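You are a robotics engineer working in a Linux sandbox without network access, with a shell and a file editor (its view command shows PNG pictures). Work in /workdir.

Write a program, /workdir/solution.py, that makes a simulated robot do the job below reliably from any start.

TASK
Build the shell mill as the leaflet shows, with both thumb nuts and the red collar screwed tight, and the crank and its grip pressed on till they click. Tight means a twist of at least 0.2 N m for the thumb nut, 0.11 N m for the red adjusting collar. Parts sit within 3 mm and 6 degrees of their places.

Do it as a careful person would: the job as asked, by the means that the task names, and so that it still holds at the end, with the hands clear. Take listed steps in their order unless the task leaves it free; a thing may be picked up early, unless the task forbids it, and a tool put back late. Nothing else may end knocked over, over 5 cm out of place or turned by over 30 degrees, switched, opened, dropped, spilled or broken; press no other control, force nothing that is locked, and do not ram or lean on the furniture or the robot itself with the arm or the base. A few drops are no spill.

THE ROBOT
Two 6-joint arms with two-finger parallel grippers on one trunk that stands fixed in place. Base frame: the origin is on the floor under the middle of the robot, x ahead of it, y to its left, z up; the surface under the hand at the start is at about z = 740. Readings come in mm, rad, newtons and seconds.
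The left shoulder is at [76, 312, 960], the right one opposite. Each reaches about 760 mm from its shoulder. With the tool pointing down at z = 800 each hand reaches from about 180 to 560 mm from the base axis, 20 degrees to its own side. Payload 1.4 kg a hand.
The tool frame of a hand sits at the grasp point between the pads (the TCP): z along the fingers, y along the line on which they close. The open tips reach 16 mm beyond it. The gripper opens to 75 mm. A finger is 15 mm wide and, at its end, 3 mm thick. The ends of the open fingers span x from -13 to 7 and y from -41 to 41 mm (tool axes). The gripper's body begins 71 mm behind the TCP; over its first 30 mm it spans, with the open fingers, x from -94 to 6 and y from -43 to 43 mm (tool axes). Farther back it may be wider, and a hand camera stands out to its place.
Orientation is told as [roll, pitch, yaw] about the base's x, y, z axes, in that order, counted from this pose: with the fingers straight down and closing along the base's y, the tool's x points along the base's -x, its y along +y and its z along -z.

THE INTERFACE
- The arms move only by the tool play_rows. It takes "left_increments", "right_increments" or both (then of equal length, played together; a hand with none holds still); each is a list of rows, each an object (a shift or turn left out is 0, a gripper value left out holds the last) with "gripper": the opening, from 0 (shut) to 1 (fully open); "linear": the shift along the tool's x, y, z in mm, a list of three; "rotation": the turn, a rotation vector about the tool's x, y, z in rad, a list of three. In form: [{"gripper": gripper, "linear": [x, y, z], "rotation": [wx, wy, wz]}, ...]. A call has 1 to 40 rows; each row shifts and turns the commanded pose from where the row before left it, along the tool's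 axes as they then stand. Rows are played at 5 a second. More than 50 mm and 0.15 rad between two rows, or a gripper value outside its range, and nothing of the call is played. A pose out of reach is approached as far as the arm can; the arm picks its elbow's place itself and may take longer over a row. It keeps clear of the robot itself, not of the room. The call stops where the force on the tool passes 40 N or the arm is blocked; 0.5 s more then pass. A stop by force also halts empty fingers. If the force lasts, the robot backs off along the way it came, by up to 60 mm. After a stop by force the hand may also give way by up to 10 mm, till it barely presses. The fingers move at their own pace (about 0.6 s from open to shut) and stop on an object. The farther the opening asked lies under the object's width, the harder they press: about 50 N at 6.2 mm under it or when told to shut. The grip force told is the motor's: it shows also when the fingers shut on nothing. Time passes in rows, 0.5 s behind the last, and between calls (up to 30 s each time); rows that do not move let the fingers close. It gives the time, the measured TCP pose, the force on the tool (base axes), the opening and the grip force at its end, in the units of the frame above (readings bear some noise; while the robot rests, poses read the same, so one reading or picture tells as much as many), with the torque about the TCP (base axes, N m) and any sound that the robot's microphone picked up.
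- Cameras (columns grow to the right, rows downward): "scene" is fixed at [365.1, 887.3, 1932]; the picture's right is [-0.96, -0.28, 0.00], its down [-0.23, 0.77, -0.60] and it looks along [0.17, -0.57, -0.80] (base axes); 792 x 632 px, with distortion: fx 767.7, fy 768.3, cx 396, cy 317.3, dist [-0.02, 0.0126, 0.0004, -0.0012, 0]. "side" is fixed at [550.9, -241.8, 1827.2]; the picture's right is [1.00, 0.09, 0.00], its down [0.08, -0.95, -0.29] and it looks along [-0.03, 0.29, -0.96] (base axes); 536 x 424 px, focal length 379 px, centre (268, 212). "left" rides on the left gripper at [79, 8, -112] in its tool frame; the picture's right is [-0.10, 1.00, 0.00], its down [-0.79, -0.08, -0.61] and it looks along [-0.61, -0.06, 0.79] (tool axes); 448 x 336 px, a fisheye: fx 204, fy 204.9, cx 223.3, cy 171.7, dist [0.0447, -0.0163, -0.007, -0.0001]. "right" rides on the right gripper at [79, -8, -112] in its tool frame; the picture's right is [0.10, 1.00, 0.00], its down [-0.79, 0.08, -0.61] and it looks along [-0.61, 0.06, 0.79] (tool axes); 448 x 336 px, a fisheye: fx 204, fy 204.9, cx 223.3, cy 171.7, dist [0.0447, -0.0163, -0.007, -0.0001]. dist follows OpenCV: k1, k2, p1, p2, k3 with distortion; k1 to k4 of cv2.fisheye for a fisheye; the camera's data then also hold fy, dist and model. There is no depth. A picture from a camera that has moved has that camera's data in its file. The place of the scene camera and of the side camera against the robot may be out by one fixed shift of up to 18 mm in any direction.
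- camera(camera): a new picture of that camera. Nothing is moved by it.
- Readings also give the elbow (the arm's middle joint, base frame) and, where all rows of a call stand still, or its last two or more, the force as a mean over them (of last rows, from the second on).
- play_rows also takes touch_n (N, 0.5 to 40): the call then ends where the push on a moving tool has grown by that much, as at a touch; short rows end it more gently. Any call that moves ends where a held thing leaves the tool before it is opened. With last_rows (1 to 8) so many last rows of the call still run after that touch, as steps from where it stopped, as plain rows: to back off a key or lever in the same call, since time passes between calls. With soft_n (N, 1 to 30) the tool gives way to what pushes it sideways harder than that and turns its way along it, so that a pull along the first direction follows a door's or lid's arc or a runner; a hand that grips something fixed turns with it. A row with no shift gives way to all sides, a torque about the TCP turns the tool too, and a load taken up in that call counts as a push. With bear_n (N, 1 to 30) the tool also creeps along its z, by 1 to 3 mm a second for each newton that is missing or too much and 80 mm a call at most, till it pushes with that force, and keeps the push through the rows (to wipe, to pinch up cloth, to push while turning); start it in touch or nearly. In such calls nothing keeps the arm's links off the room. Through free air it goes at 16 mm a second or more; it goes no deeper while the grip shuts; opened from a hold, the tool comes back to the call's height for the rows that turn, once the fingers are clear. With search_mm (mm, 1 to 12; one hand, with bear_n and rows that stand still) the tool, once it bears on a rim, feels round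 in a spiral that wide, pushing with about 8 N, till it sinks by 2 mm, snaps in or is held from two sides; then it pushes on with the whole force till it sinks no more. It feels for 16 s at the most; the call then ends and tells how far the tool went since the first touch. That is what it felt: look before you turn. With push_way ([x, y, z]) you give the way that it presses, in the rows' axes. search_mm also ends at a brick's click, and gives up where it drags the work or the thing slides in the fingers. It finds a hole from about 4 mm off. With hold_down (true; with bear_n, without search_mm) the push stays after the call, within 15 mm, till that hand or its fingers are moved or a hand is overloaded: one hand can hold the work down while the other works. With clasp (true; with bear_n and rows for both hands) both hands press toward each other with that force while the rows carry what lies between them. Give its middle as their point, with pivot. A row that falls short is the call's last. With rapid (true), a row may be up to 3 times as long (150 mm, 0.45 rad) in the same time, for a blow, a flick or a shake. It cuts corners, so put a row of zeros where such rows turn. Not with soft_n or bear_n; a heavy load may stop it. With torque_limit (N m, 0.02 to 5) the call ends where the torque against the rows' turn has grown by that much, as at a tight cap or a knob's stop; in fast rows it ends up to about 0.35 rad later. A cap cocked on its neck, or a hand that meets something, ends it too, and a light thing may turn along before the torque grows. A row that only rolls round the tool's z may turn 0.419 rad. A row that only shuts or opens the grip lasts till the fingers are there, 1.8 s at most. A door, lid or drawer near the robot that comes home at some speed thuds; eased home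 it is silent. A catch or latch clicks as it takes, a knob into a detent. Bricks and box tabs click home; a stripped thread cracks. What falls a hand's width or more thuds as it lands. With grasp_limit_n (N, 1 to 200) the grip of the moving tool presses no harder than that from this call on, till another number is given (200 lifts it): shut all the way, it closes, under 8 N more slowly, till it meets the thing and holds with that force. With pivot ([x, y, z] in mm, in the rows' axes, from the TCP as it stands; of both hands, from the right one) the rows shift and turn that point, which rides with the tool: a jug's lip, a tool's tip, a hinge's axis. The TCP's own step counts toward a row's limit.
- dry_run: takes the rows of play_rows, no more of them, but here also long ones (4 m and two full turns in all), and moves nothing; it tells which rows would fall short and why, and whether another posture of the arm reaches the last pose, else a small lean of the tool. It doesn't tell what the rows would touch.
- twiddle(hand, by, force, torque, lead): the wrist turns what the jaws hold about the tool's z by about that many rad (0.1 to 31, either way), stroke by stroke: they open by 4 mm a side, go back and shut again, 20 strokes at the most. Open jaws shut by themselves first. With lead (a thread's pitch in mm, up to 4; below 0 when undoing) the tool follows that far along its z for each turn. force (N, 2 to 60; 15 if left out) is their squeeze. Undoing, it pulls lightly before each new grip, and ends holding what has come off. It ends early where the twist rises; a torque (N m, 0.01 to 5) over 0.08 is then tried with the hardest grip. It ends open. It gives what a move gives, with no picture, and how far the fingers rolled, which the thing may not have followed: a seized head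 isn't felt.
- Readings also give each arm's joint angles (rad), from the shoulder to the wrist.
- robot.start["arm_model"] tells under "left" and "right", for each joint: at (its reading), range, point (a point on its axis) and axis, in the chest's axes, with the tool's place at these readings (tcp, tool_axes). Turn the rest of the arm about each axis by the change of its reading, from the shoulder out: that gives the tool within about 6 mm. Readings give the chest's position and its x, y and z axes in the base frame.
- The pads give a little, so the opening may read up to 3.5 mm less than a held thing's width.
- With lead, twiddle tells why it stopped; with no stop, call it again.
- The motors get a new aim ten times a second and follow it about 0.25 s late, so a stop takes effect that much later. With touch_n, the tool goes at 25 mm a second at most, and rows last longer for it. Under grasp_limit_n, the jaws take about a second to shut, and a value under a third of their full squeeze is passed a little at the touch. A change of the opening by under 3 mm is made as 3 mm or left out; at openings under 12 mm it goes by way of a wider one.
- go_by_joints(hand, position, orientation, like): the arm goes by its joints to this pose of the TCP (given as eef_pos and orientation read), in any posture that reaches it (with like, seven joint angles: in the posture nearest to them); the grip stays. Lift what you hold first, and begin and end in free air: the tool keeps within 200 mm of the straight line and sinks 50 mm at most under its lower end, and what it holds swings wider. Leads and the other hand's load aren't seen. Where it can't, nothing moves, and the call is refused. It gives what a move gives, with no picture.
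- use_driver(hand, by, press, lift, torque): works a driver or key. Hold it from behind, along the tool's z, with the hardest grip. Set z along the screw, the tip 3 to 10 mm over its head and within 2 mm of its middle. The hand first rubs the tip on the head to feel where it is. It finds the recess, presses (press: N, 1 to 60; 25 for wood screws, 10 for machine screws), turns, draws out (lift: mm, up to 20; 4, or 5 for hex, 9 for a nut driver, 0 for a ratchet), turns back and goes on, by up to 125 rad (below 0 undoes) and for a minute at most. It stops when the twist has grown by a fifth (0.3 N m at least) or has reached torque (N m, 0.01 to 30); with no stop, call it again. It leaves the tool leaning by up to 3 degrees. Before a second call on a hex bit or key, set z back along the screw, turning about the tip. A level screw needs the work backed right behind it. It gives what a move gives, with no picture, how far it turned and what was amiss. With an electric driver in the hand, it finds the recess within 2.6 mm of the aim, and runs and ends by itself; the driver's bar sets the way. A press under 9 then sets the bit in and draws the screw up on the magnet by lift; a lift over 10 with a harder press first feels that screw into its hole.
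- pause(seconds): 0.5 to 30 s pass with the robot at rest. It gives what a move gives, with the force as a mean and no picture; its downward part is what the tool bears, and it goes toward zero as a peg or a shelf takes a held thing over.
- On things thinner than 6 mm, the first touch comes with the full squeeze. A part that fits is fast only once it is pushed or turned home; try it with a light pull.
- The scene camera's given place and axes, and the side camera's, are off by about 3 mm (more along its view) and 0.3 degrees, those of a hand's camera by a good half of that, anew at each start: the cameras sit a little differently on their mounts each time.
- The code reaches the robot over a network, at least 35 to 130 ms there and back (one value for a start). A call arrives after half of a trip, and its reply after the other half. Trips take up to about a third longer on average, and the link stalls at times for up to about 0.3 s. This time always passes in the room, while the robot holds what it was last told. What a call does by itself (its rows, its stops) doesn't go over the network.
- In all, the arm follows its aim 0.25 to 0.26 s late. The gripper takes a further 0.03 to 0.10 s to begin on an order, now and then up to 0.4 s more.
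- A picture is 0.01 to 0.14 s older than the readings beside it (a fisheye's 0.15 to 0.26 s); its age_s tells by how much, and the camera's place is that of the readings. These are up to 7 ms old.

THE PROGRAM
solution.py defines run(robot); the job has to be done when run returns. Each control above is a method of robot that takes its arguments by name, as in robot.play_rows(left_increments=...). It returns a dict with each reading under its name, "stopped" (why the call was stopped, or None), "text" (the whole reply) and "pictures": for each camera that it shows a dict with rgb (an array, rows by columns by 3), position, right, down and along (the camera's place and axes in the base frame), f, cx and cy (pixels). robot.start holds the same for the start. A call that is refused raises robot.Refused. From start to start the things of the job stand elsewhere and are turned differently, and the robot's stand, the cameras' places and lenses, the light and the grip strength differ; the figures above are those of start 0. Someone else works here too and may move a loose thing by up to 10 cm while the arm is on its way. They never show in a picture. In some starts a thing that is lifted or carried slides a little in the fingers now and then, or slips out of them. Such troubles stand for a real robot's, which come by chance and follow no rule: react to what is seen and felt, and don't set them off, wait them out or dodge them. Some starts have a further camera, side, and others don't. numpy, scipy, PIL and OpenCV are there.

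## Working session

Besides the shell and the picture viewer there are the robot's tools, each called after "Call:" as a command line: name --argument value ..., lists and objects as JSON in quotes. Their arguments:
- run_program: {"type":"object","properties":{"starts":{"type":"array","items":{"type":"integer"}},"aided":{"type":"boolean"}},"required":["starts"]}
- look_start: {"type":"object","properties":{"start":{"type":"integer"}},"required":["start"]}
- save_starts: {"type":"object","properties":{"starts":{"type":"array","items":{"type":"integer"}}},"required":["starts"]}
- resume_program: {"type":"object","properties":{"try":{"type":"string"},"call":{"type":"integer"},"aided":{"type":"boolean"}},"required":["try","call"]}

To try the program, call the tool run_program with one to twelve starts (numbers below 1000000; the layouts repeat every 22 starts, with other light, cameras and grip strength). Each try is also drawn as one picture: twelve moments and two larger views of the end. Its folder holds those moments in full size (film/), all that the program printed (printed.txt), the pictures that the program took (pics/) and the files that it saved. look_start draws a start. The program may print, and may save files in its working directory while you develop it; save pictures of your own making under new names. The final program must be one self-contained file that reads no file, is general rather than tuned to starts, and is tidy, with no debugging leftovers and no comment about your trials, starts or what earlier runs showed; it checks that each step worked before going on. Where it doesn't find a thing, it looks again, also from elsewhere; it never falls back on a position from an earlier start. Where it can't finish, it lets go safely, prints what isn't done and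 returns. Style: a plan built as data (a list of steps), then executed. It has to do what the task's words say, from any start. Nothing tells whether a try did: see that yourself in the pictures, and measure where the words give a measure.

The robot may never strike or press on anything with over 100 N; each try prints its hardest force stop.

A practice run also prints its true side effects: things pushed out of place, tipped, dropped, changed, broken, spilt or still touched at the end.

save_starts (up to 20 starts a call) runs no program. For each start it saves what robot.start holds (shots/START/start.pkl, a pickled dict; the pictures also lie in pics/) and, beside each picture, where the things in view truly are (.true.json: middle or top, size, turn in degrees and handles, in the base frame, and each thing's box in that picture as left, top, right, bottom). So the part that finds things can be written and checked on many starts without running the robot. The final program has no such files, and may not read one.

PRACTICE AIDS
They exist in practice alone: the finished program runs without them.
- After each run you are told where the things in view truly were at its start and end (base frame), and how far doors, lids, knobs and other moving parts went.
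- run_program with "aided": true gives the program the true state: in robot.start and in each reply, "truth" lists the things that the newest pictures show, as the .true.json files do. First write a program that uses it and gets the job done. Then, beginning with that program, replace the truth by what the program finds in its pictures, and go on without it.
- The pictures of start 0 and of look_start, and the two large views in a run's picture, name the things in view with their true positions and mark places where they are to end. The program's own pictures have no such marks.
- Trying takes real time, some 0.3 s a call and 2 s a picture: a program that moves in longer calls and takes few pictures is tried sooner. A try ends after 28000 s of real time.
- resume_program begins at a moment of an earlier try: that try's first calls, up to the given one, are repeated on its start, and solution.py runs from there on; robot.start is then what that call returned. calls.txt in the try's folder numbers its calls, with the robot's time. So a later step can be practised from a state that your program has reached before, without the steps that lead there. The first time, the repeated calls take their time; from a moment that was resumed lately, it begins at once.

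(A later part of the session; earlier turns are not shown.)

```bash
cd /workdir && cat src/plan.py; cat dev.py exp3.py
```

```text
# ---------------------------------------------------------------- keeping clear, paths and viewpoints

PLATFORM = np.array([160.0, 435.0, 840.0])
AMPLE = 25.0
LINK_RADII = np.array([12, 12, 12, 17, 36, 42, 42, 45, 36, 36, 36, 45], float)
HAND_RADII = np.array([14, 25, 36, 40] * 2, float)


def link_balls(hand, points, axes, tool):
    """Centres of the balls that cover the camera on its bar, the wrist and the forearm."""
    y = 8.0 * SIDE[hand]
    near = apply(tool, [(10, y / 2, -120), (35, y, -120), (60, y, -120), (84, y, -118), (-44, 0, -120), (-44, 0, -165)])
    elbow, wrist = points[..., 2:3, :], points[..., 3:4, :]
    motor = points[..., 4:5, :] + 50 * SIDE[hand] * axes[..., 4:5, :]
    return np.concatenate([near, motor, wrist + (elbow - wrist) * np.linspace(0, 1, 5)[:, None]], -2)


def hand_distance(points, gap):
    """How far points in the tool's frame lie from the fingers and the palm."""
    beside = np.column_stack([points[:, 0], abs(points[:, 1]) - gap / 2, points[:, 2]])
    return np.minimum(FINGER.shape.distance(beside), PALM.solids[0].distance(points) - 3)


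def strain(arm, joints):
    """A cost that grows as joints near their ends or the arm nears its full length."""
    motors = joints - arm.error["offset"]
    spare = np.minimum(np.minimum(motors - JOINT_LOW, JOINT_HIGH - motors).min(-1), 1.35 - abs(motors[..., 4] - 1.57))
    spare = np.minimum(spare - 0.07, motors[..., 2] - FORE_ANGLE - 0.3)
    return np.where(spare > 0, 2 * np.clip(1 - spare / 0.35, 0, 1) ** 2, np.inf)


class Space:
    """What one arm has to keep clear of, as things stand now."""

    def __init__(self, world, arm, skip=(), other_joints=None):
        self.world, self.arm, other = world, arm, world.other(arm)
        self.held = arm.held if arm.held not in skip else None
        points = np.vstack([apply(body.pose, body.shape.skin) for body in world.things
                            if body not in skip and body is not arm.held])
        cells = (points // 14) @ [1.0, 1e3, 1e6]
        self.points = points[np.argsort(cells)]
        _, self.firsts, self.counts = np.unique(np.sort(cells), return_index=True, return_counts=True)
        self.centres = (self.points[self.firsts] // 14 + 0.5) * 14
        self.tree = KDTree(points)
        hand = [(x, s * (other.gap / 2 + y), z) for s in (-1, 1)
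                for x, y, z in ((0, 0, 5), (-12, 3, -18), (-25, 12, -55), (-65, 12, -72))]
        frames = other.frames(np.array([other.joints] if other_joints is None else other_joints))
        self.other = np.hstack([link_balls(other.name, *frames), apply(frames[2], hand)]).reshape(-1, 3)
        self.other_radii = np.resize(np.append(LINK_RADII, HAND_RADII), len(self.other))

    def link_room(self, joints):
        """The room round the camera and the arm's links, less the margin that they need."""
        arm = self.arm
        balls = link_balls(arm.name, *arm.frames(joints))
        room = (np.minimum(self.tree.query(balls, distance_upper_bound=80)[0], self.world.open_air(balls) + 3) - LINK_RADII - 5).min(1)
        points, axes, tool = frames_for(arm.name, joints - arm.error["offset"])
        ends = np.concatenate([link_balls(arm.name, points, axes, tool)[:, 3:8], tool[:, None, :3, 3]], 1)
        sizes = np.append(LINK_RADII[3:8], 30.0)
        platform = norm(np.maximum(np.where([False, True, False], abs(ends), ends) - PLATFORM, 0)) - sizes - 12
        upper = points[:, 1:2] + (points[:, 2:3] - points[:, 1:2]) * np.linspace(-0.25, 1, 6)[:, None]
        own = norm(ends[:, :, None] - upper[:, None]).min(2) - sizes - 55
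        apart = (cdist(balls.reshape(-1, 3), self.other) - self.other_radii).min(1).reshape(len(balls), -1) - LINK_RADII - 10
        return np.column_stack([room, platform, own, apart]).min(1)

    def floor_room(self, tools, gaps):
        """The room under the fingers."""
        skin = apply(tools, FINGER_RIM)
        spread = (tools[:, :3, 1] * np.reshape(gaps, (-1, 1)) / 2)[:, None] + tools[:, None, :3, 1] * FINGER_RIM[:, 1:2]
        middle = skin - tools[:, None, :3, 1] * FINGER_RIM[:, 1:2]
        return np.minimum(self.world.open_air(middle + spread), self.world.open_air(middle - spread)).min(1)

    def nearest(self, frames, middle, radius, distance, enough):
        """For each frame, the least distance(points in the frame, its index) of any obstacle point."""
        back, room = inverse(frames), np.full(len(frames), enough)
        index, cell = np.nonzero(cdist(apply(frames, [middle])[:, 0], self.centres) < radius + enough + 12)

        def measure(points):
            return distance(np.einsum("nij,nj->ni", back[index, :3, :3], points) + back[index, :3, 3], index)

        close = measure(self.centres[cell]) < enough + 12
        counts = self.counts[cell[close]]
        index = np.repeat(index[close], counts)
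        members = np.repeat(self.firsts[cell[close]] - np.cumsum(counts) + counts, counts) + np.arange(counts.sum())
        np.minimum.at(room, index, measure(self.points[members]))
        return room

    def room(self, joints, gaps, enough=AMPLE, floor_worth=1.0):
        """The least room round the arm, the hand and what it holds, at each set of joint angles."""
        tools, gaps = self.arm.frames(joints)[2], np.broadcast_to(gaps, len(joints))
        apart = hand_distance(apply(inverse(tools), self.other).reshape(-1, 3), np.repeat(gaps, len(self.other)))
        rooms = [self.link_room(joints), self.floor_room(tools, gaps) * floor_worth,
                 (apart.reshape(len(tools), -1) - self.other_radii).min(1) - 5,
                 self.nearest(tools, (-40, 0, -55), 100, lambda points, index: hand_distance(points, gaps[index]), enough)]
        if self.held:
            shape, places = self.held.shape, tools @ self.held.local
            rooms += [self.world.open_air(apply(places, shape.skin[::3])).min(1),
                      self.nearest(places, shape.middle, shape.radius, lambda points, _: shape.distance(points), enough)]
        return np.nanmin(rooms, 0)

    def line(self, start, end, pace):
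        """Joint angles from start to end that move the hand about pace millimetres each."""
        probes = apply(self.arm.frames(np.linspace(start, end, 5))[2], [(0, 0, 10), (80, 0, -115), (-44, 0, -170)])
        length = max(norm(np.diff(probes, axis=0)).sum(0).max(), 250 * abs(end - start).max())
        return np.linspace(start, end, 2 + int(length / pace))[1:]

    def detours(self, joints):
        """Poses higher up and nearer the shoulder than this one, as joint angles, the nearest first."""
        tool = self.arm.frames(joints)[2]
        inward = unit((SHOULDER[self.arm.name] - tool[:3, 3]) * [1, 1, 0])
        shifts = [UP * up + inward * back for up, back in ((40, 0), (0, 60), (90, 0), (50, 70), (150, 20), (110, 90), (40, 140),
                                                           (215, 30), (190, 110), (250, 90), (130, 190), (250, 190))]
        options = self.arm.joints_at(shifted(tool, np.array(shifts)))
        return [joints, *options[strain(self.arm, options) < np.inf]]

    def path(self, goal, pace):
        """Joint angles for each row of a clear way to the goal's joint angles, or None."""
        start, gap = self.arm.joints, self.arm.gap
        ends = self.room(np.array([start, goal]), gap)
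        tips = self.arm.frames(np.array([start, goal]))[2][:, :3, 3]
        verdicts = {}

        def clear(a, b):
            key = a.tobytes() + b.tobytes()
            if key not in verdicts:
                joints = self.line(a, b, 14.0)
                needed = np.minimum((ends - 2 + 0.1 * cdist(self.arm.frames(joints)[2][:, :3, 3], tips)).min(1), 18)
                verdicts[key] = np.all(self.room(joints, gap, 19.0) > needed)
            return verdicts[key]

        middles = [[]] + [[joints_for(self.arm.name, pose(attitude(0.0, 0.6), (x, y * SIDE[self.arm.name], 1030)))]
                          for x, y in ((380, 300), (400, 150))]
        routes = [[start, a, *middle, b, goal] for a in self.detours(start) for b in self.detours(goal) for middle in middles]
        for route in sorted(routes, key=lambda route: norm(np.diff(route, axis=0)).sum()):
            legs = [(a, b) for a, b in zip(route, route[1:]) if a is not b]
            if all(clear(a, b) for a, b in legs[:1] + legs[:0:-1]):
                return np.vstack([self.line(a, b, pace) for a, b in legs])
        return None

    def viewpoints(self, points, cost, subject=None):
        """Clear joint angles from which the camera shows the points, the best by cost(eye - points) first."""
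        arm, point = self.arm, points.mean(0)
        away = point - SHOULDER[arm.name]
        bearing, rise, distance, aside, dip = (grid.ravel() for grid in np.meshgrid(
            math.atan2(away[1], away[0]) + np.arange(-90, 91, 15) * DEGREE, np.arange(5, 80, 12) * DEGREE,
            [130.0, 155.0, 185.0, 225.0, 280.0, 340.0], [-0.6, 0.0, 0.6], [0.0, 0.27, 0.52]))
        offsets = distance[:, None] * swung(-swung(*np.eye(3)[:2], bearing)[0], UP, rise)[0]
        rotations = attitude(bearing + aside + 0.1 * SIDE[arm.name], 0.913 - rise + dip)
        tools = pose(rotations, point + offsets - rotations @ arm.mount[:3, 3])
        joints = arm.joints_at(tools)
        costs = cost(offsets) + 0.3 * strain(arm, joints) + 0.3 * abs(aside) + 0.1 * abs(joints[:, 5])
        costs[(aside == 0) & (dip == 0)] = np.inf
        order = np.argsort(costs)[:np.isfinite(costs).sum()]
        clear = (index for batch in np.array_split(order, len(order) // 60 + 1) if len(batch)
                 for index in batch[self.room(joints[batch], arm.gap) > 20])
        blockers = [(body.shape, body.pose) for body in self.world.things if body is not subject and not body.holder]
        blockers += self.world.other(arm).hand_at(self.world.other(arm).tool)

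        def total(index):
            camera = tools[index] @ arm.mount
            shown = arm.lens.shows(arm.lens.pixels(apply(inverse(camera), points)), 20)
            return costs[index] - 4 * np.mean(shown & unhidden(camera[:3, 3], points, blockers + arm.hand_at(tools[index])))

        return joints[sorted(itertools.islice(clear, 60), key=total)]


# ---------------------------------------------------------------- choosing grasps

PITCHES = np.union1d(np.arange(-180, 180, 10), np.arange(-35, 70, 10)) * DEGREE
SPARE_GAP = 14.0


class Grasps:
    """All the ways to hold a kind of part; those that differ only by a likeness of the part share a family."""

    def __init__(self, kind):
        rows = [(bite, tool) for bite in kind.bites for tool in bite.tools(
            *(grid.ravel() for grid in np.meshgrid(np.radians(bite.headings), PITCHES)))]
        self.bites, self.tools = [bite for bite, _ in rows], np.array([tool for _, tool in rows])
        self.widths, self.costs = np.array([(bite.width, bite.cost) for bite in self.bites]).T
        marks = (kind.likenesses[:, None] @ self.tools).reshape(-1, len(rows), 16) @ np.sqrt(np.arange(2.5, 18))
        _, firsts, self.family = np.unique(marks.min(0).round(6), return_index=True, return_inverse=True)
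        rooms = np.array([hand_distance(apply(inverse(self.tools[index]), kind.shape.skin), self.widths[index] + 3).min()
                          for index in firsts])
        self.costs[rooms[self.family] < 1.2] = np.inf

    def by_family(self, costs):
        least = np.full(self.family.max() + 1, np.inf)
        np.minimum.at(least, self.family, costs)
        return least


@cache
def grasps_of(kind):
    return Grasps(kind)


@dataclass(eq=False)
class Stop:
    """A pose in which a part is taken or left, the way to it, and from how far off it may slide there."""
    place: np.ndarray
    way: np.ndarray
    slack: float = 0.0
    cost: float = 0.0


@dataclass
class Move:
    """One pick and place: the tool in the part's frame, the part's next pose, and how far short of it to let go."""
    arm: Arm
    bite: Bite
    grasp: np.ndarray
    place: np.ndarray
    short: float
    last: bool


class Router:
    """Finds the cheapest chain of picks and places that brings a part to one of some goals."""

    def __init__(self, world, body):
        self.world, self.body, self.grasps = world, body, grasps_of(body.kind)
        self.spaces = [Space(world, arm, [body], [world.other(arm).home]) for arm in world.arms.values()]
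        self.costs, self.tables, self.shorts = {}, {}, {}

    def rough_costs(self, stop):
        """Rates each arm's grasps at a stop by reach alone."""
        tools = stop.place @ self.grasps.tools
        tried = np.flatnonzero(np.isfinite(self.grasps.costs) & (tools[:, 2, 2] < 0.2) & (abs(tools[:, 2, 1]) < 0.75))
        self.costs[stop] = np.full((2, len(tools)), np.inf)
        for costs, space in zip(self.costs[stop], self.spaces):
            there, before = (space.arm.joints_at(shifted(tools[tried], share * stop.way)) for share in (0, 1))
            twist = 0.3 * (there[:, 4] - 1.57) ** 2 + 0.1 * there[:, 5] ** 2
            total = strain(space.arm, there) + strain(space.arm, before) + np.nan_to_num(twist)
            costs[tried] = total + self.grasps.costs[tried] + stop.cost
        self.tables[stop] = np.concatenate([self.grasps.by_family(costs) for costs in self.costs[stop]]) + 0.8

    def exact_costs(self, stop):
        """Adds what the lack of room round each grasp costs, and finds how near the stop each one gets."""
        length = norm(stop.way)
        offs = np.array([off for off in (0, 3, 6, 10, 16, 23, 31, 40, 50, 70, 100) if off < length] + [length])
        offs = offs if stop.slack else np.append(offs[:-1:3], length)
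        self.shorts[stop] = np.zeros_like(self.costs[stop])
        skin = self.body.shape.skin[::1 + len(self.body.shape.skin) // 400]
        for costs, shorts, space in zip(self.costs[stop], self.shorts[stop], self.spaces):
            tried = np.flatnonzero(np.isfinite(costs))
            for batch in np.array_split(tried, len(tried) // 30 + 1) if len(tried) else ():
                tools = shifted((stop.place @ self.grasps.tools[batch])[:, None], np.outer(offs, stop.way / length)).reshape(-1, 4, 4)
                gaps = np.repeat(np.minimum(self.grasps.widths[batch] + SPARE_GAP, FULL_GAP), len(offs))
                room = space.room(space.arm.joints_at(tools), gaps, 10.0, floor_worth=3.0)
                if not stop.slack:
                    own = hand_distance(apply(inverse(tools) @ stop.place, skin).reshape(-1, 3), np.repeat(gaps, len(skin)))
                    room = np.minimum(room, 3 * own.reshape(len(tools), -1).min(1))
                room = np.minimum.accumulate(room.reshape(len(batch), -1)[:, ::-1], 1)[:, ::-1]
                extra = np.where((room > 2.0) & (offs <= stop.slack), 6 / np.maximum(room, 1) - 0.6 + offs / 8, np.inf)
                costs[batch] += extra.min(1)
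                shorts[batch] = offs[extra.argmin(1)]
        self.tables[stop] = np.concatenate([self.grasps.by_family(costs) for costs in self.costs[stop]])

    def chain(self, layers):
        """The cost of the best chain through one stop of each layer, its stops, and the holds between them."""
        reached, trail = np.zeros(len(layers[0])), []
        tables = [np.array([self.tables[stop] for stop in layer]) for layer in layers]
        for before, after in zip(tables, tables[1:]):
            taken = reached[:, None] + before
            left = taken.min(0) + after
            reached = left.min(1)
            trail.append((left.argmin(1), taken.argmin(0)))
        index, holds = [reached.argmin()], []
        for hold_for, stop_for in reversed(trail):
            holds.insert(0, hold_for[index[0]])
            index.insert(0, stop_for[holds[0]])
        return reached.min(), [layer[k] for layer, k in zip(layers, index)], holds

    def checked_chain(self, layers):
        for stop in itertools.chain(*layers):
            if stop not in self.tables:
                self.rough_costs(stop)
        for _ in range(25):
            cost, stops, holds = self.chain(layers)
            unchecked = [stop for stop in (stops[0], *stops[::-1]) if stop not in self.shorts]
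            if cost == np.inf or not unchecked:
                return cost + 4 * len(holds), stops, holds
            self.exact_costs(unchecked[0])
        return np.inf, [], []

    def first_move(self, start, goals, halts):
        """The first move of the best chain; halts() gives the stops where the part may be put down on the way."""
        best = self.checked_chain([[start], goals])
        between_stops = halts() if best[0] > 13 else []
        for count in (1, 2, 3):
            if between_stops and best[0] > 6 + 7 * count:
                best = min(best, self.checked_chain([[start], *[between_stops] * count, goals]), key=lambda each: each[0])
        cost, stops, holds = best
        if cost == np.inf:
            raise Setback(f"no grasp brings the {self.body.name} to its place")
        side, family = divmod(holds[0], len(self.tables[start]) // 2)
        take, leave = (np.where(self.grasps.family == family, self.costs[stop][side], np.inf).argmin() for stop in stops[:2])
        place = stops[1].place @ self.grasps.tools[leave] @ inverse(self.grasps.tools[take])
        print(f"  route {self.body.name} cost {cost:.1f} n {len(holds)} checked {len(self.shorts)}")  #DEV
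        return Move(self.spaces[side].arm, self.grasps.bites[take], self.grasps.tools[take], place,
                    self.shorts[stops[1]][side, leave], len(holds) == 1)
import pickle,builtins,traceback
np.set_printoptions(precision=2,suppress=True,linewidth=200,legacy='1.25')
LOG=open('log.txt','w');NC=[0];PICS=[];NP=[0]
def print(*a,**k): builtins.print(f"[{NC[0]}]",*a,**k,file=LOG,flush=True)
def crop(v,c,half,n=300,pts=()):
    c=np.array(c);o=v.pose[:3,3];a=unit(c-o);r=unit(np.cross(a,UP)) if abs(a[2])<.97 else unit(np.cross(a,[1,0,0]));d=np.cross(a,r)
    g=np.linspace(-half,half,n);P=c+g[None,:,None]*r+g[:,None,None]*d
    uv=v.project(P).astype('f');im=cv2.remap(v.rgb,uv[...,0],uv[...,1],cv2.INTER_CUBIC)[...,::-1].copy()
    for P in pts:
        Q=(P-o)/((P-o)@a)[:,None]*np.linalg.norm(c-o)
        for u in (np.c_[Q@r,Q@d]/half+1)/2*(n-1):
            if abs(u).max()<5000: cv2.circle(im,tuple(int(x*8) for x in u),4,(255,255,0),-1,cv2.LINE_AA,3)
    return im
class Rb:
    def __init__(s,r): s.r=r;s.start=r.start;s.Refused=r.Refused
    def __getattr__(s,n):
        def f(**k):
            o=getattr(s.r,n)(**k);NC[0]+=1
            if o.get('stopped'): print('STOPPED',o['stopped'])
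            for l in o['text'].split('\n'):
                if n!='camera' and l and not l.startswith(('t:','left_','right_','chest ','left joints allow','right joints allow','stop')): print('TEXT',l)
            return o
        return f
FOCUS=[None];TRACE=[];REC=[]
_snap=World.snap
def flush(w):
    while PICS:
        v,n,mot=PICS.pop(0)
        if v.name in SIDE and np.allclose(mot,w.arms[v.name].motors): v.pose=w.cameras[v.name].camera
        REC.append(dict(call=n,name=v.name,pose=v.pose,things={b.name:b.pose for b in w.things},focus=FOCUS[0],tools={h:(a.tool,a.gap) for h,a in w.arms.items()}))
def snap(w,name):
    v=_snap(w,name);PICS.append((v,NC[0],w.arms[name].motors.copy() if name in SIDE else 0));return v
World.snap=snap
WW=[None];_play=Arm.play
def play(a,*x,**k): flush(WW[0]);return _play(a,*x,**k)
Arm.play=play
def hp(t): return f"h{math.atan2(-t[0,1],t[1,1])/DEGREE:.0f} p{math.atan2(-t[2,0],-t[2,2])/DEGREE:.0f}"
_fm=Router.first_move
def fm(s,*a,**k):
    t=time.process_time();m=_fm(s,*a,**k);print('  move',m.arm.name,m.bite.point,'from',apply(inverse(s.world.mill.pose),s.body.middle).round(),hp(s.body.pose@m.grasp),'to',(inverse(s.world.mill.pose)@m.place)[:3,3].round(),hp(m.place@m.grasp),'short',m.short,'cpu %.1f'%(time.process_time()-t));return m
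Router.first_move=fm
def checkpoint(w,tag):
    flush(w);nm=lambda b:b and b.name
    S=dict(call=NC[0],cov=w.belief.cov,world={k:v for k,v in vars(w).items() if k not in('robot','belief','arms','cameras','mill','plank','parts')},
      bodies=[{k:(nm(v) if k=='holder' else v) for k,v in vars(b).items() if k not in('belief','kind','shape')} for b in w.belief.members if isinstance(b,Body)],
      arms={h:{k:(nm(v) if k=='held' else (v.values,v.belief.cov,v.anchor.local) if k=='lag' else v) for k,v in vars(a).items() if k not in('robot','world','belief','lens','fingers','error','reply','bite')} for h,a in w.arms.items()},cams=list(w.cameras),pics=PIC0[0])
    pickle.dump(S,open(f'ck_{tag.replace(" ","_")}.pkl','wb'));print('CHECKPOINT',tag,'t',max(a.reply['t'] for a in w.arms.values()),'cpu %.0f'%time.process_time())
PIC0=[None]
def begin(robot,cls,names,ck=None):
    rb=Rb(robot)
    if ck:
        S=pickle.load(open(ck,'rb'));rb.start={**robot.start,'pictures':S['pics']};NC[0]=S['call']
        if 'left_eef_pos' not in rb.start: rb.start={**rb.pause(seconds=.5),'pictures':S['pics']}
    PIC0[0]={k:{**p,'rgb':np.zeros(p['rgb'].shape[:2]+(0,),'u1')} for k,p in rb.start['pictures'].items()}
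    w=WW[0]=cls(rb,names)
    if ck:
        w.belief.cov=S['cov'];vars(w).update(S['world'])
        for b,d in zip([b for b in w.belief.members if isinstance(b,Body)],S['bodies']): vars(b).update(d);b.holder=d['holder'] and w.arms[d['holder']]
        for h,a in w.arms.items():
            d=dict(S['arms'][h]);a.values[:]=d.pop('values');L=d.pop('lag')
            if 'aim' in d: L=(L[0],block_diag(L[1],np.zeros((6,6))),d.pop('aim'))
            a.lag.values,a.lag.belief.cov,a.lag.anchor.local=L;vars(a).update(d);a.held=d['held'] and w.parts[d['held']];a.refresh()
    return w
def finish():
    flush(WW[0]);pickle.dump(REC,open('rec.pkl','wb'));pickle.dump(TRACE,open('trace.pkl','wb'))
NAMES=[k for k in KINDS if k!='nut']+['left nut','right nut']
def run(robot):
    w=begin(robot,Fitter,NAMES,CK)
    for i in (12,13,14,15,16,17,18,0):
        s=PLAN[i];FOCUS[0]=s.part;checkpoint(w,str(i))
        try: getattr(w,s.skill)(s)
        except Exception:
            print(traceback.format_exc()[-500:]);checkpoint(w,f'fail{i}')
            try:
                for a in w.arms.values():
                    if a.held: b=a.held;w.let_go(a,-25*a.tool[:3,2]);b.fitted=True
                w.free_hands()
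            except Exception: print(traceback.format_exc());break
    checkpoint(w,'end');finish()
```

```bash
cd /workdir && cat src/cam.py src/find.py; cat exp4.py; ls runs | tail -12
```

```text
# ---------------------------------------------------------------- pictures

BLURS = (5.0, 2.5, 1.2)


class View:
    """A picture with its lens and the pose of its camera (x right, y down, z along)."""

    def __init__(self, name, picture):
        self.name = name
        self.rgb = np.ascontiguousarray(picture["rgb"])
        axes = np.column_stack([picture["right"], picture["down"], picture["along"]])
        self.told = pose(Rotation.from_matrix(axes).as_matrix(), picture["position"])
        self.pose, self.hands, self.supports = self.told.copy(), [], {}
        self.focal = np.array([picture["f"], picture.get("fy", picture["f"])], float)
        self.centre = np.array([picture["cx"], picture["cy"]], float)
        self.fisheye = picture.get("model") == "fisheye"
        self.dist = np.array(picture.get("dist", np.zeros(5)), float)

    def pixels(self, points):
        """Where points given in the camera's axes fall in the picture."""
        k, xy, z = self.dist, points[..., :2], points[..., 2]
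        if self.fisheye:
            r = np.maximum(np.hypot(xy[..., 0], xy[..., 1]), 1e-9)
            t = np.arctan2(r, z)
            s = np.minimum(t * t, 1.9)
            flat = xy * (t * (1 + s * (k[0] + s * (k[1] + s * (k[2] + s * k[3])))) / r)[..., None]
        else:
            x, y = xy[..., 0] / np.maximum(z, 1.0), xy[..., 1] / np.maximum(z, 1.0)
            s = np.minimum(x * x + y * y, 1.5)
            gain = 1 + s * (k[0] + s * (k[1] + s * k[4]))
            flat = np.stack([x * gain + 2 * k[2] * x * y + k[3] * (s + 2 * x * x),
                             y * gain + 2 * k[3] * x * y + k[2] * (s + 2 * y * y)], -1)
        return flat * self.focal + self.centre

    def rays(self, pixels):
        """Unit directions, in the camera's axes, of the rays through pixels."""
        k, flat = self.dist, (np.asarray(pixels, float) - self.centre) / self.focal
        if self.fisheye:
            bent = np.maximum(np.hypot(flat[..., 0], flat[..., 1]), 1e-9)
            t = bent
            for _ in range(5):
                s = np.minimum(t * t, 1.9)
                t = bent / (1 + s * (k[0] + s * (k[1] + s * (k[2] + s * k[3]))))
            return np.concatenate([flat * (np.sin(t) / bent)[..., None], np.cos(t)[..., None]], -1)
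        ray = np.concatenate([flat, np.ones_like(flat[..., :1])], -1)
        for _ in range(4):
            ray[..., :2] += flat - (self.pixels(ray) - self.centre) / self.focal
        return unit(ray)

    def project(self, points):
        return self.pixels(apply(inverse(self.pose), points))

    def slopes(self, points):
        """The pixels of base-frame points and their change with each coordinate (n x 2 x 3)."""
        uv = self.project(points[:, None] + np.vstack([np.zeros(3), 0.01 * np.eye(3)]))
        return uv[:, 0], (uv[:, 1:] - uv[:, :1]).transpose(0, 2, 1) / 0.01

    def shows(self, uv, margin=3.0):
        inside = np.all((uv > margin) & (uv < np.array(self.rgb.shape[1::-1]) - 1 - margin), -1)
        return inside & (norm(uv - self.centre) < 221 - margin) if self.fisheye else inside

    @cached_property
    def gradient(self):
        smooth = cv2.GaussianBlur(self.rgb.astype(np.float32), (0, 0), 0.6)
        smooth *= 150.0 / np.percentile(smooth[::4, ::4].mean(-1), 80)
        return [cv2.Scharr(smooth, cv2.CV_32F, 1 - k, k, scale=1 / 32) for k in (0, 1)]

    @property
    def edges(self):
        """The direction and the strength of the colour's change at each pixel."""
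        gx, gy = self.gradient
        xx, yy, xy = (np.einsum("ijk,ijk->ij", a, b) for a, b in ((gx, gx), (gy, gy), (gx, gy)))
        return 0.5 * np.arctan2(2 * xy, xx - yy), np.sqrt(xx + yy)

    @cached_property
    def edge_maps(self):
        """For each blur and each of eight directions: how near a matching edge is, less the local clutter."""
        angle, strength = self.edges
        thin = cv2.Canny((10 * strength * np.cos(angle)).astype(np.int16),
                         (10 * strength * np.sin(angle)).astype(np.int16), 60, 110, L2gradient=True) > 0
        weight = thin * np.minimum(strength / 22.0, 1.0)
        maps = {blur: [] for blur in BLURS}
        for k in range(8):
            layer = (weight * np.clip(3.2 * np.cos(2 * angle - k * math.pi / 4) - 1.7, 0, 1)).astype(np.float32)
            for blur in BLURS:
                near = np.minimum(cv2.GaussianBlur(layer, (0, 0), blur) * (2.5 * blur), 1.0)
                maps[blur].append(near - 0.7 * cv2.blur(near, (int(4 * blur) * 2 + 9,) * 2))
        return {blur: (np.array(layers) * 125).astype(np.int8) for blur, layers in maps.items()}

    def edge_score(self, uv, normals, blur):
        """How well picture edges back each of these edge points, for any number of placings."""
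        maps = self.edge_maps[blur]
        _, rows, columns = maps.shape
        layer = np.rint(np.arctan2(normals[..., 1], normals[..., 0]) * 8 / math.pi).astype(np.int32) % 8
        u = np.clip(uv[..., 0] + 0.5, 0, columns - 1).astype(np.int32)
        v = np.clip(uv[..., 1] + 0.5, 0, rows - 1).astype(np.int32)
        return maps.ravel()[(layer * rows + v) * columns + u] / np.float32(125)

    def edge_marks(self, uv, normals, reach):
        """Offsets and weights of the picture's edges that cross each point's normal."""
        steps = np.arange(-reach, reach + 0.1, 0.5)
        line = (uv[:, None] + steps[:, None] * normals[:, None]).astype(np.float32)
        gx, gy = (cv2.remap(g, line[..., 0], line[..., 1], cv2.INTER_CUBIC) for g in self.gradient)
        nx, ny = normals[:, 0, None, None], normals[:, 1, None, None]
        across, along = np.linalg.norm(gx * nx + gy * ny, axis=-1), np.linalg.norm(gy * nx - gx * ny, axis=-1)
        before, here, after = across[:, :-2], across[:, 1:-1], across[:, 2:]
        peak = (here > before) & (here >= after) & (here > 1.8 * along[:, 1:-1])
        offsets = steps[1:-1] + 0.25 * (after - before) / np.maximum(2 * here - before - after, 1e-6)
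        order = np.argsort(-here * peak, axis=1)[:, :4]
        weights = peak * np.clip((here - 5.0) / 15.0, 0, 1)
        return np.take_along_axis(offsets * peak, order, 1), np.take_along_axis(weights, order, 1)



# ---------------------------------------------------------------- finding loose parts

# Mean and spread of log(red / green), log(blue / green) and log(green), counted from the board's colour.
PAINTS = {
    "board": ((0.0, 0.0, 0.0), (0.04, 0.045, 0.18)),
    "table": ((0.13, -0.13, -0.28), (0.05, 0.08, 0.18)),
    "wood": ((0.18, -0.2, -0.45), (0.09, 0.11, 0.45)),
    "steel": ((-0.05, 0.12, -0.4), (0.11, 0.18, 0.5)),
    "grey": ((-0.16, 0.31, -0.3), (0.07, 0.09, 0.35)),
    "white": ((-0.16, 0.28, 0.35), (0.08, 0.1, 0.3)),
    "brass": ((0.14, -0.72, -0.45), (0.12, 0.24, 0.5)),
    "yellow": ((-0.01, -0.5, 0.05), (0.06, 0.2, 0.3)),
    "orange": ((0.45, -0.36, -0.35), (0.12, 0.16, 0.4)),
    "red": ((0.8, 0.12, -0.8), (0.2, 0.12, 0.4)),
    "green": ((-0.68, -0.1, -0.7), (0.25, 0.09, 0.45)),
    "blue": ((-0.35, 0.65, -0.8), (0.15, 0.2, 0.4)),
}
PAINT = {name: index for index, name in enumerate(PAINTS)}
BENCH = np.array([[-276.0, -600.0], [260.0, 560.0]])
COMPASS = np.array([swung(swung(*np.eye(3)[:2], 2.39996 * k)[0], UP, math.asin(k / 60))[0] for k in np.arange(-59.5, 60)])
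EDGE_SAMPLES, PAINT_SAMPLES = 44, 16


def lattice(low, high, step):
    """Points of a level grid, as an array of rows by columns by 3."""
    x, y = np.meshgrid(*(np.arange(a, b + 0.1, step) for a, b in zip(low, high)), indexing="ij")
    return np.stack([x, y, 0 * x], -1)


def sample(image, uv, layer=()):
    rows, columns = image.shape[-2:]
    return image[(*layer, *(np.clip(uv[..., k] + 0.5, 0, end - 1).astype(np.int32) for k, end in ((1, rows), (0, columns))))]


@cache
def aspects(shape):
    """For each direction of the compass: points on edges, points a little along these, and painted points."""
    points, paints, count = [], [], np.arange(300)
    for direction in COMPASS:
        eye = shape.middle + 300 * direction
        edges, ways = shape.edges(eye, 1.5)
        disc = swung(*np.linalg.svd(direction[None])[2][1:], 2.39996 * count)[0] * np.sqrt(count / 300)[:, None]
        rays = unit(shape.middle + shape.radius * disc - eye)
        depth, solid = shape.cast(eye, rays)
        hits = np.flatnonzero(np.isfinite(depth))
        hits = hits[np.linspace(0, len(hits) - 1, PAINT_SAMPLES).astype(int)]
        pick = np.linspace(0, len(edges) - 1, EDGE_SAMPLES).astype(int)
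        points.append(np.vstack([edges[pick], edges[pick] + ways[pick], eye + rays[hits] * depth[hits, None]]))
        paints.append([PAINT[shape.solids[index].paint] for index in solid[hits]])
    return np.array(points, np.float32), np.array(paints)


@dataclass
class Offer:
    """A pose in which a shape may lie."""
    score: float
    shape: Shape
    place: np.ndarray
    doubts: dict

    def meets(self, other):
        return (self.shape.distance(apply(inverse(self.place) @ other.place, other.shape.skin)) < 3).mean() > 0.05


class Chart:
    """A view with the odds of each paint at each pixel, and the pixels that nothing known covers."""

    def __init__(self, world, view):
        self.view, eye = view, view.pose[:3, 3]
        pixels = lattice((0, 0), np.array(view.rgb.shape[:2]) - 1, 2)[..., 1::-1] + 0.5
        self.rays = view.rays(pixels) @ view.pose[:3, :3].T
        self.open = view.shows(pixels)
        for shape, place in view.hands + [(thing.shape, thing.pose) for thing in world.things]:
            self.cover(shape, place)
        shades = np.log(cv2.GaussianBlur(view.rgb.astype(np.float32), (0, 0), 0.7) + 12)
        uv = view.project(apply(world.mill.pose, lattice(*BOARD, 20).reshape(-1, 3)))
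        uv = uv[sample(self.free, uv)]
        if len(uv):
            shades -= np.median(sample(shades.transpose(2, 0, 1), uv, [slice(None)]), 1)
        tints = shades @ np.array([[1, 0, 0], [-1, -1, 1], [0, 1, 0]], np.float32)
        odds = np.array([np.exp(-0.5 * (((tints - np.float32(mean)) / np.float32(spread)) ** 2).sum(-1)) / math.prod(spread)
                         for mean, spread in PAINTS.values()])
        self.paints = (255 * odds / (odds + 0.5 * (odds[0] + odds[1]) + 4)).astype(np.uint8)
        angle, strength = view.edges
        strength = np.clip(strength / 20 - 0.3, 0, 1) * self.free
        total, *aligned = (cv2.GaussianBlur(strength * part, (0, 0), 5) for part in (1, np.cos(2 * angle), np.sin(2 * angle)))
        self.busy = total - 0.75 * np.hypot(*aligned)

    def cover(self, shape, place):
        eye = apply(inverse(place), self.view.pose[:3, 3])
        self.open[self.open] = np.isinf(shape.cast(eye, self.rays[self.open] @ place[:3, :3])[0])
        self.free = cv2.erode(self.open.repeat(2, 0).repeat(2, 1).astype(np.uint8), np.ones((5, 5))) > 0


class Finder:
    """Finds loose parts in several views by their paint and their edges."""

    def __init__(self, world, views):
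        self.world, self.charts = world, [Chart(world, view) for view in views]
        self.grid = apply(world.mill.pose, lattice(*BENCH, 4))
        self.grid[..., 2] = world.floor(self.grid) + 12
        self.pixels = [view.project(self.grid) for view in views]
        self.nearness = [(300 / norm(self.grid - view.pose[:3, 3])) ** 4 for view in views]
        pale = self.from_above([chart.paints[[PAINT["grey"], PAINT["white"]]].max(0) / 255 for chart in self.charts], 1e-3)
        pale = cv2.morphologyEx((pale > 0.5).astype(np.uint8), cv2.MORPH_CLOSE, np.ones((5, 9)))
        _, labels, stats, _ = cv2.connectedComponentsWithStats(cv2.morphologyEx(pale, cv2.MORPH_OPEN, np.ones((9, 19))))
        self.clutter = (labels > 0) & (stats[labels, cv2.CC_STAT_AREA] > 400)

    def leaflet(self):
        """Along the mill's y: how far behind the mill the table is free."""
        x, y = (np.arange(low, high + 0.1, 4) for low, high in BENCH.T)
        behind = np.where(self.clutter & (x[:, None] > BOARD[1, 0]) & (y > -300), x[:, None], x[-1]).min(0)
        return y, cv2.erode(behind[None], np.ones((1, 11)))[0] - 4

    def weights(self):
        return np.array([sample(chart.free, uv) for chart, uv in zip(self.charts, self.pixels)]) * self.nearness

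    def from_above(self, images, caution=0.2):
        """One image for each chart, merged into a map of the bench."""
        weights = self.weights()
        return (weights * [sample(image, uv) for image, uv in zip(images, self.pixels)]).sum(0) / (weights.sum(0) + caution)

    def spots(self, shape, count=3):
        """The places on the bench that look most like a shape, each with the charts that show it best."""
        painted = self.from_above([chart.paints[PAINT[shape.solids[0].paint]] / 255 for chart in self.charts])
        busy = self.from_above([chart.busy for chart in self.charts]) * (1 - cv2.dilate(self.clutter * 1.0, np.ones((13, 13))))
        heat = cv2.GaussianBlur((painted + 0.03) * busy, (0, 0), shape.radius / 10, borderType=cv2.BORDER_CONSTANT)
        for _ in range(count):
            spot = self.grid.reshape(-1, 3)[heat.argmax()]
            near = norm(self.grid - spot) < 0.7 * shape.radius + 16
            heat[near] = 0
            yield spot, [self.charts[index] for index in np.argsort(-self.weights()[:, near].sum(1))[:3]]

    def lay(self, shape, rest, numbers):
        """Poses on the bench for rows of x, y, yaw and a tilt that counts only across a step."""
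        places = pose(yawed(numbers[:, 2]) @ rest, numbers[:, :3] * [1, 1, 0]) @ pose(position=-shape.middle)
        skin = shape.skin[::1 + len(shape.skin) // 70]
        points = apply(places, skin)
        heights = self.world.floor(points)
        slope = ((heights.mean(1, keepdims=True) - heights)[..., None] * points).mean(1).round(3) * [1, 1, 0]
        downhill = np.sign(slope) * (abs(slope) == abs(slope).max(1, keepdims=True))
        rotations = turn(np.cross(UP, downhill) * numbers[:, 3:]) @ places[:, :3, :3]
        places = pose(rotations, numbers[:, :3] * [1, 1, 0]) @ pose(position=-shape.middle)
        points = apply(places, skin)
        return shifted(places, UP * (self.world.floor(points) - points[..., 2]).max(1, keepdims=True))

    @staticmethod
    def score(shape, places, charts, blur):
        """How well the charts back each of these poses."""
        (points, paints), sums, counts = aspects(shape), 0.0, 0.3
        for chart in charts:
            view = chart.view
            aspect = ((apply(inverse(places), [view.pose[:3, 3]])[:, 0] - shape.middle) @ COMPASS.T).argmax(1)
            local = (inverse(view.pose) @ places).astype(np.float32)
            uv = view.pixels(points[aspect] @ local[:, :3, :3].transpose(0, 2, 1) + local[:, None, :3, 3])
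            edges, ahead, painted = np.split(uv, [EDGE_SAMPLES, 2 * EDGE_SAMPLES], 1)
            signs = (view.edge_score(edges, (ahead - edges)[..., ::-1] * [1, -1], blur),
                     sample(chart.paints, painted, [paints[aspect]]) / 255)
            free = sample(chart.free, edges), sample(chart.free, painted)
            sums = sums + np.array([(sign * shown).mean(1) for sign, shown in zip(signs, free)])
            counts = counts + np.array([shown.mean(1) for shown in free])
        edges, paint = sums / counts
        return (edges + 0.02 * blur) * (paint + 0.5)

    def search(self, shape, rest, spot, charts, crowd):
        """The score and the pose of the best fit near a spot, for a shape that lies on one of its sides."""
        random = self.world.random
        numbers = random.normal([*spot[:2], 0, 0.2], [2 + 0.22 * shape.radius] * 2 + [9, 0.35],
                                (int(crowd * (2 + shape.radius / 8)), 4))
        for blur in (5.0, 2.5, 2.5, 2.5, 1.2, 1.2)[int(shape.radius < 25):]:
            places = self.lay(shape, rest, numbers)
            scores = self.score(shape, places, charts, blur)
            best = numbers[np.argsort(-scores)[:crowd // 5]]
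            steps = random.normal(size=(crowd, 4)) * [1, 1, 2 / shape.radius, 2 / shape.radius] * blur * 0.6
            numbers = np.vstack([best, best[(random.random(crowd) ** 2 * len(best)).astype(int)] + steps])
        return scores.max(), places[scores.argmax()]

    def offer(self, shape, place, charts):
        outline = apply(place, shape.middle + (shape.skin - shape.middle) * (1 + 3 / shape.radius))
        loose = np.ptp(self.world.floor(outline)) > 1 or abs(place[2, 2]) < 0.9
        doubts = dict(tilt=5.0, height=1.5) if loose else dict(tilt=0.3, height=0.2)
        place, support = refine([chart.view for chart in charts], shape, place, self.world.things,
                                spreads(yaw=6.0, level=3.0, **doubts))
        score = (self.score(shape, place[None], charts, 1.2)[0] + support) / 2
        return Offer(score * (0.95 + 0.05 * place[2, 2]), shape, place, doubts)

    def offers(self, kind, count):
        """The best fit of a kind at each of its likeliest spots."""
        tries = [(self.search(kind.shape, rest, spot, charts, 50), rest, spot, charts)
                 for spot, charts in self.spots(kind.shape, count) for rest in kind.rests]
        bar = 0.6 * max(score for (score, _), *_ in tries)
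        for (score, place), rest, spot, charts in tries:
            if score > bar:
                yield self.offer(kind.shape, place, charts)
                yield self.offer(kind.shape, self.search(kind.shape, rest, spot, charts, 120)[1], charts)

    def share_out(self, bodies, count, least):
        """Gives each body a site of its own, so that together they fit best."""
        offers = [offer for kind in dict.fromkeys(body.kind for body in bodies) for offer in self.offers(kind, count)]
        sites, best, scores = [], {}, np.zeros((len(bodies), len(offers) + len(bodies)))
        for offer in sorted(offers, key=lambda offer: -offer.score):
            site = next((index for index, first in enumerate(sites) if first.meets(offer)), len(sites))
            if site == len(sites):
                sites.append(offer)
            for row, body in enumerate(bodies):
                if body.shape is offer.shape:
                    scores[row, site] = best.setdefault((row, site), offer).score
        for row, site in zip(*linear_sum_assignment(-np.maximum(scores, 0.22))):
            body = bodies[row]
            body.score = scores[row, site]
            if body.score > least:
                body.put(best[row, site].place, level=1.5, yaw=120 / body.shape.radius, **best[row, site].doubts)
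                for chart in self.charts:
                    chart.cover(body.shape, body.pose)

    def find(self, bodies):
        """Places the large parts first, and among these the clearest first, as each find hides false leads."""
        for radius, count, least in ((30, 4, 0.46), (0, 5, 0.46), (0, 5, 0.36), (0, 5, 0.22)):
            self.share_out([body for body in bodies if not body.known and body.shape.radius > radius], count, least)
NAMES=[k for k in KINDS if k!='nut']+['left nut','right nut']
def run(robot):
    w=begin(robot,Fitter,NAMES,CK);w.get_bearings();checkpoint(w,'b')
    a=w.arms['left'];w.park(w.other(a))
    def rep(tag):
        aq=joints_for('left',a.aim);r=read_pose(a.reply,'left')
        print(tag,'dq',aq-a.motors,'dtcp',round(norm((a.aim-r)[:3,3])),'drot %.2f'%norm(turn_vector(inverse(r)@a.aim)),'F',a.reply['left_wrist_force'],'tip',apply(a.tool,(0,0,16))-P,'t',a.reply['t'])
    def goto(pitch):
        T=pose(attitude(-.45,pitch*DEGREE),P)@pose(position=(0,0,-16))
        T=shifted(T,UP*7*math.sin(pitch*DEGREE))
        w.travel(a,[a.joints_at(shifted(T,UP*40))]);w.look('left');a.glide(shifted(T,UP*10));print('miss',(a.tool-T)[:3,3]-UP*10);a.glide(shifted(T,-UP),pace=2,free=False);return a.tool
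    def up(): a.glide(shifted(a.tool,UP*40))
    P=apply(w.mill.pose,(-40,30,68))
    T=None
    for F in ([5,10,15,15,10,5,2,2],[5,10,15,20,20,15,10,5,2,2],[8,16,24,24,16,8,2,2],[10,20,30,20,10,2,2],[10,20,30,30,20,10,2,2],[5,10,15,15,15,15,15,15,15,15,15,15,10,5,2,2],[5,10,15,20,20,20,20,20,20,20,20,20,15,10,5,2,2],[4,8,12,16,20,24,28,32,32,32,24,16,8,2,2],[12,24,36,24,12,2,2],[7,14],[8,16],[10,20]):
      try:
        if T is None: T=goto(50)
        t=a.reply['t']
        a.follow(np.tile(a.joints_at(T),(len(F),1)),np.outer(F,[0,0,0,0,0,-1]),rapid=True);rep(f'{F} dt {a.reply["t"]-t:.1f}')
        if F[-1]>2: a.follow(np.tile(a.joints_at(T),(3,1)),np.outer([6,2,2],[0,0,0,0,0,-1]),rapid=True)
      except Exception as e: print(F,'dt',a.reply['t']-t);rep('after');up();T=None
    finish()
015_start0
016_start0
017_start0
018_start0
019_start0
020_start0
021_start0
022_start0
023_start0
024_start0
025_start0
026_start0
```

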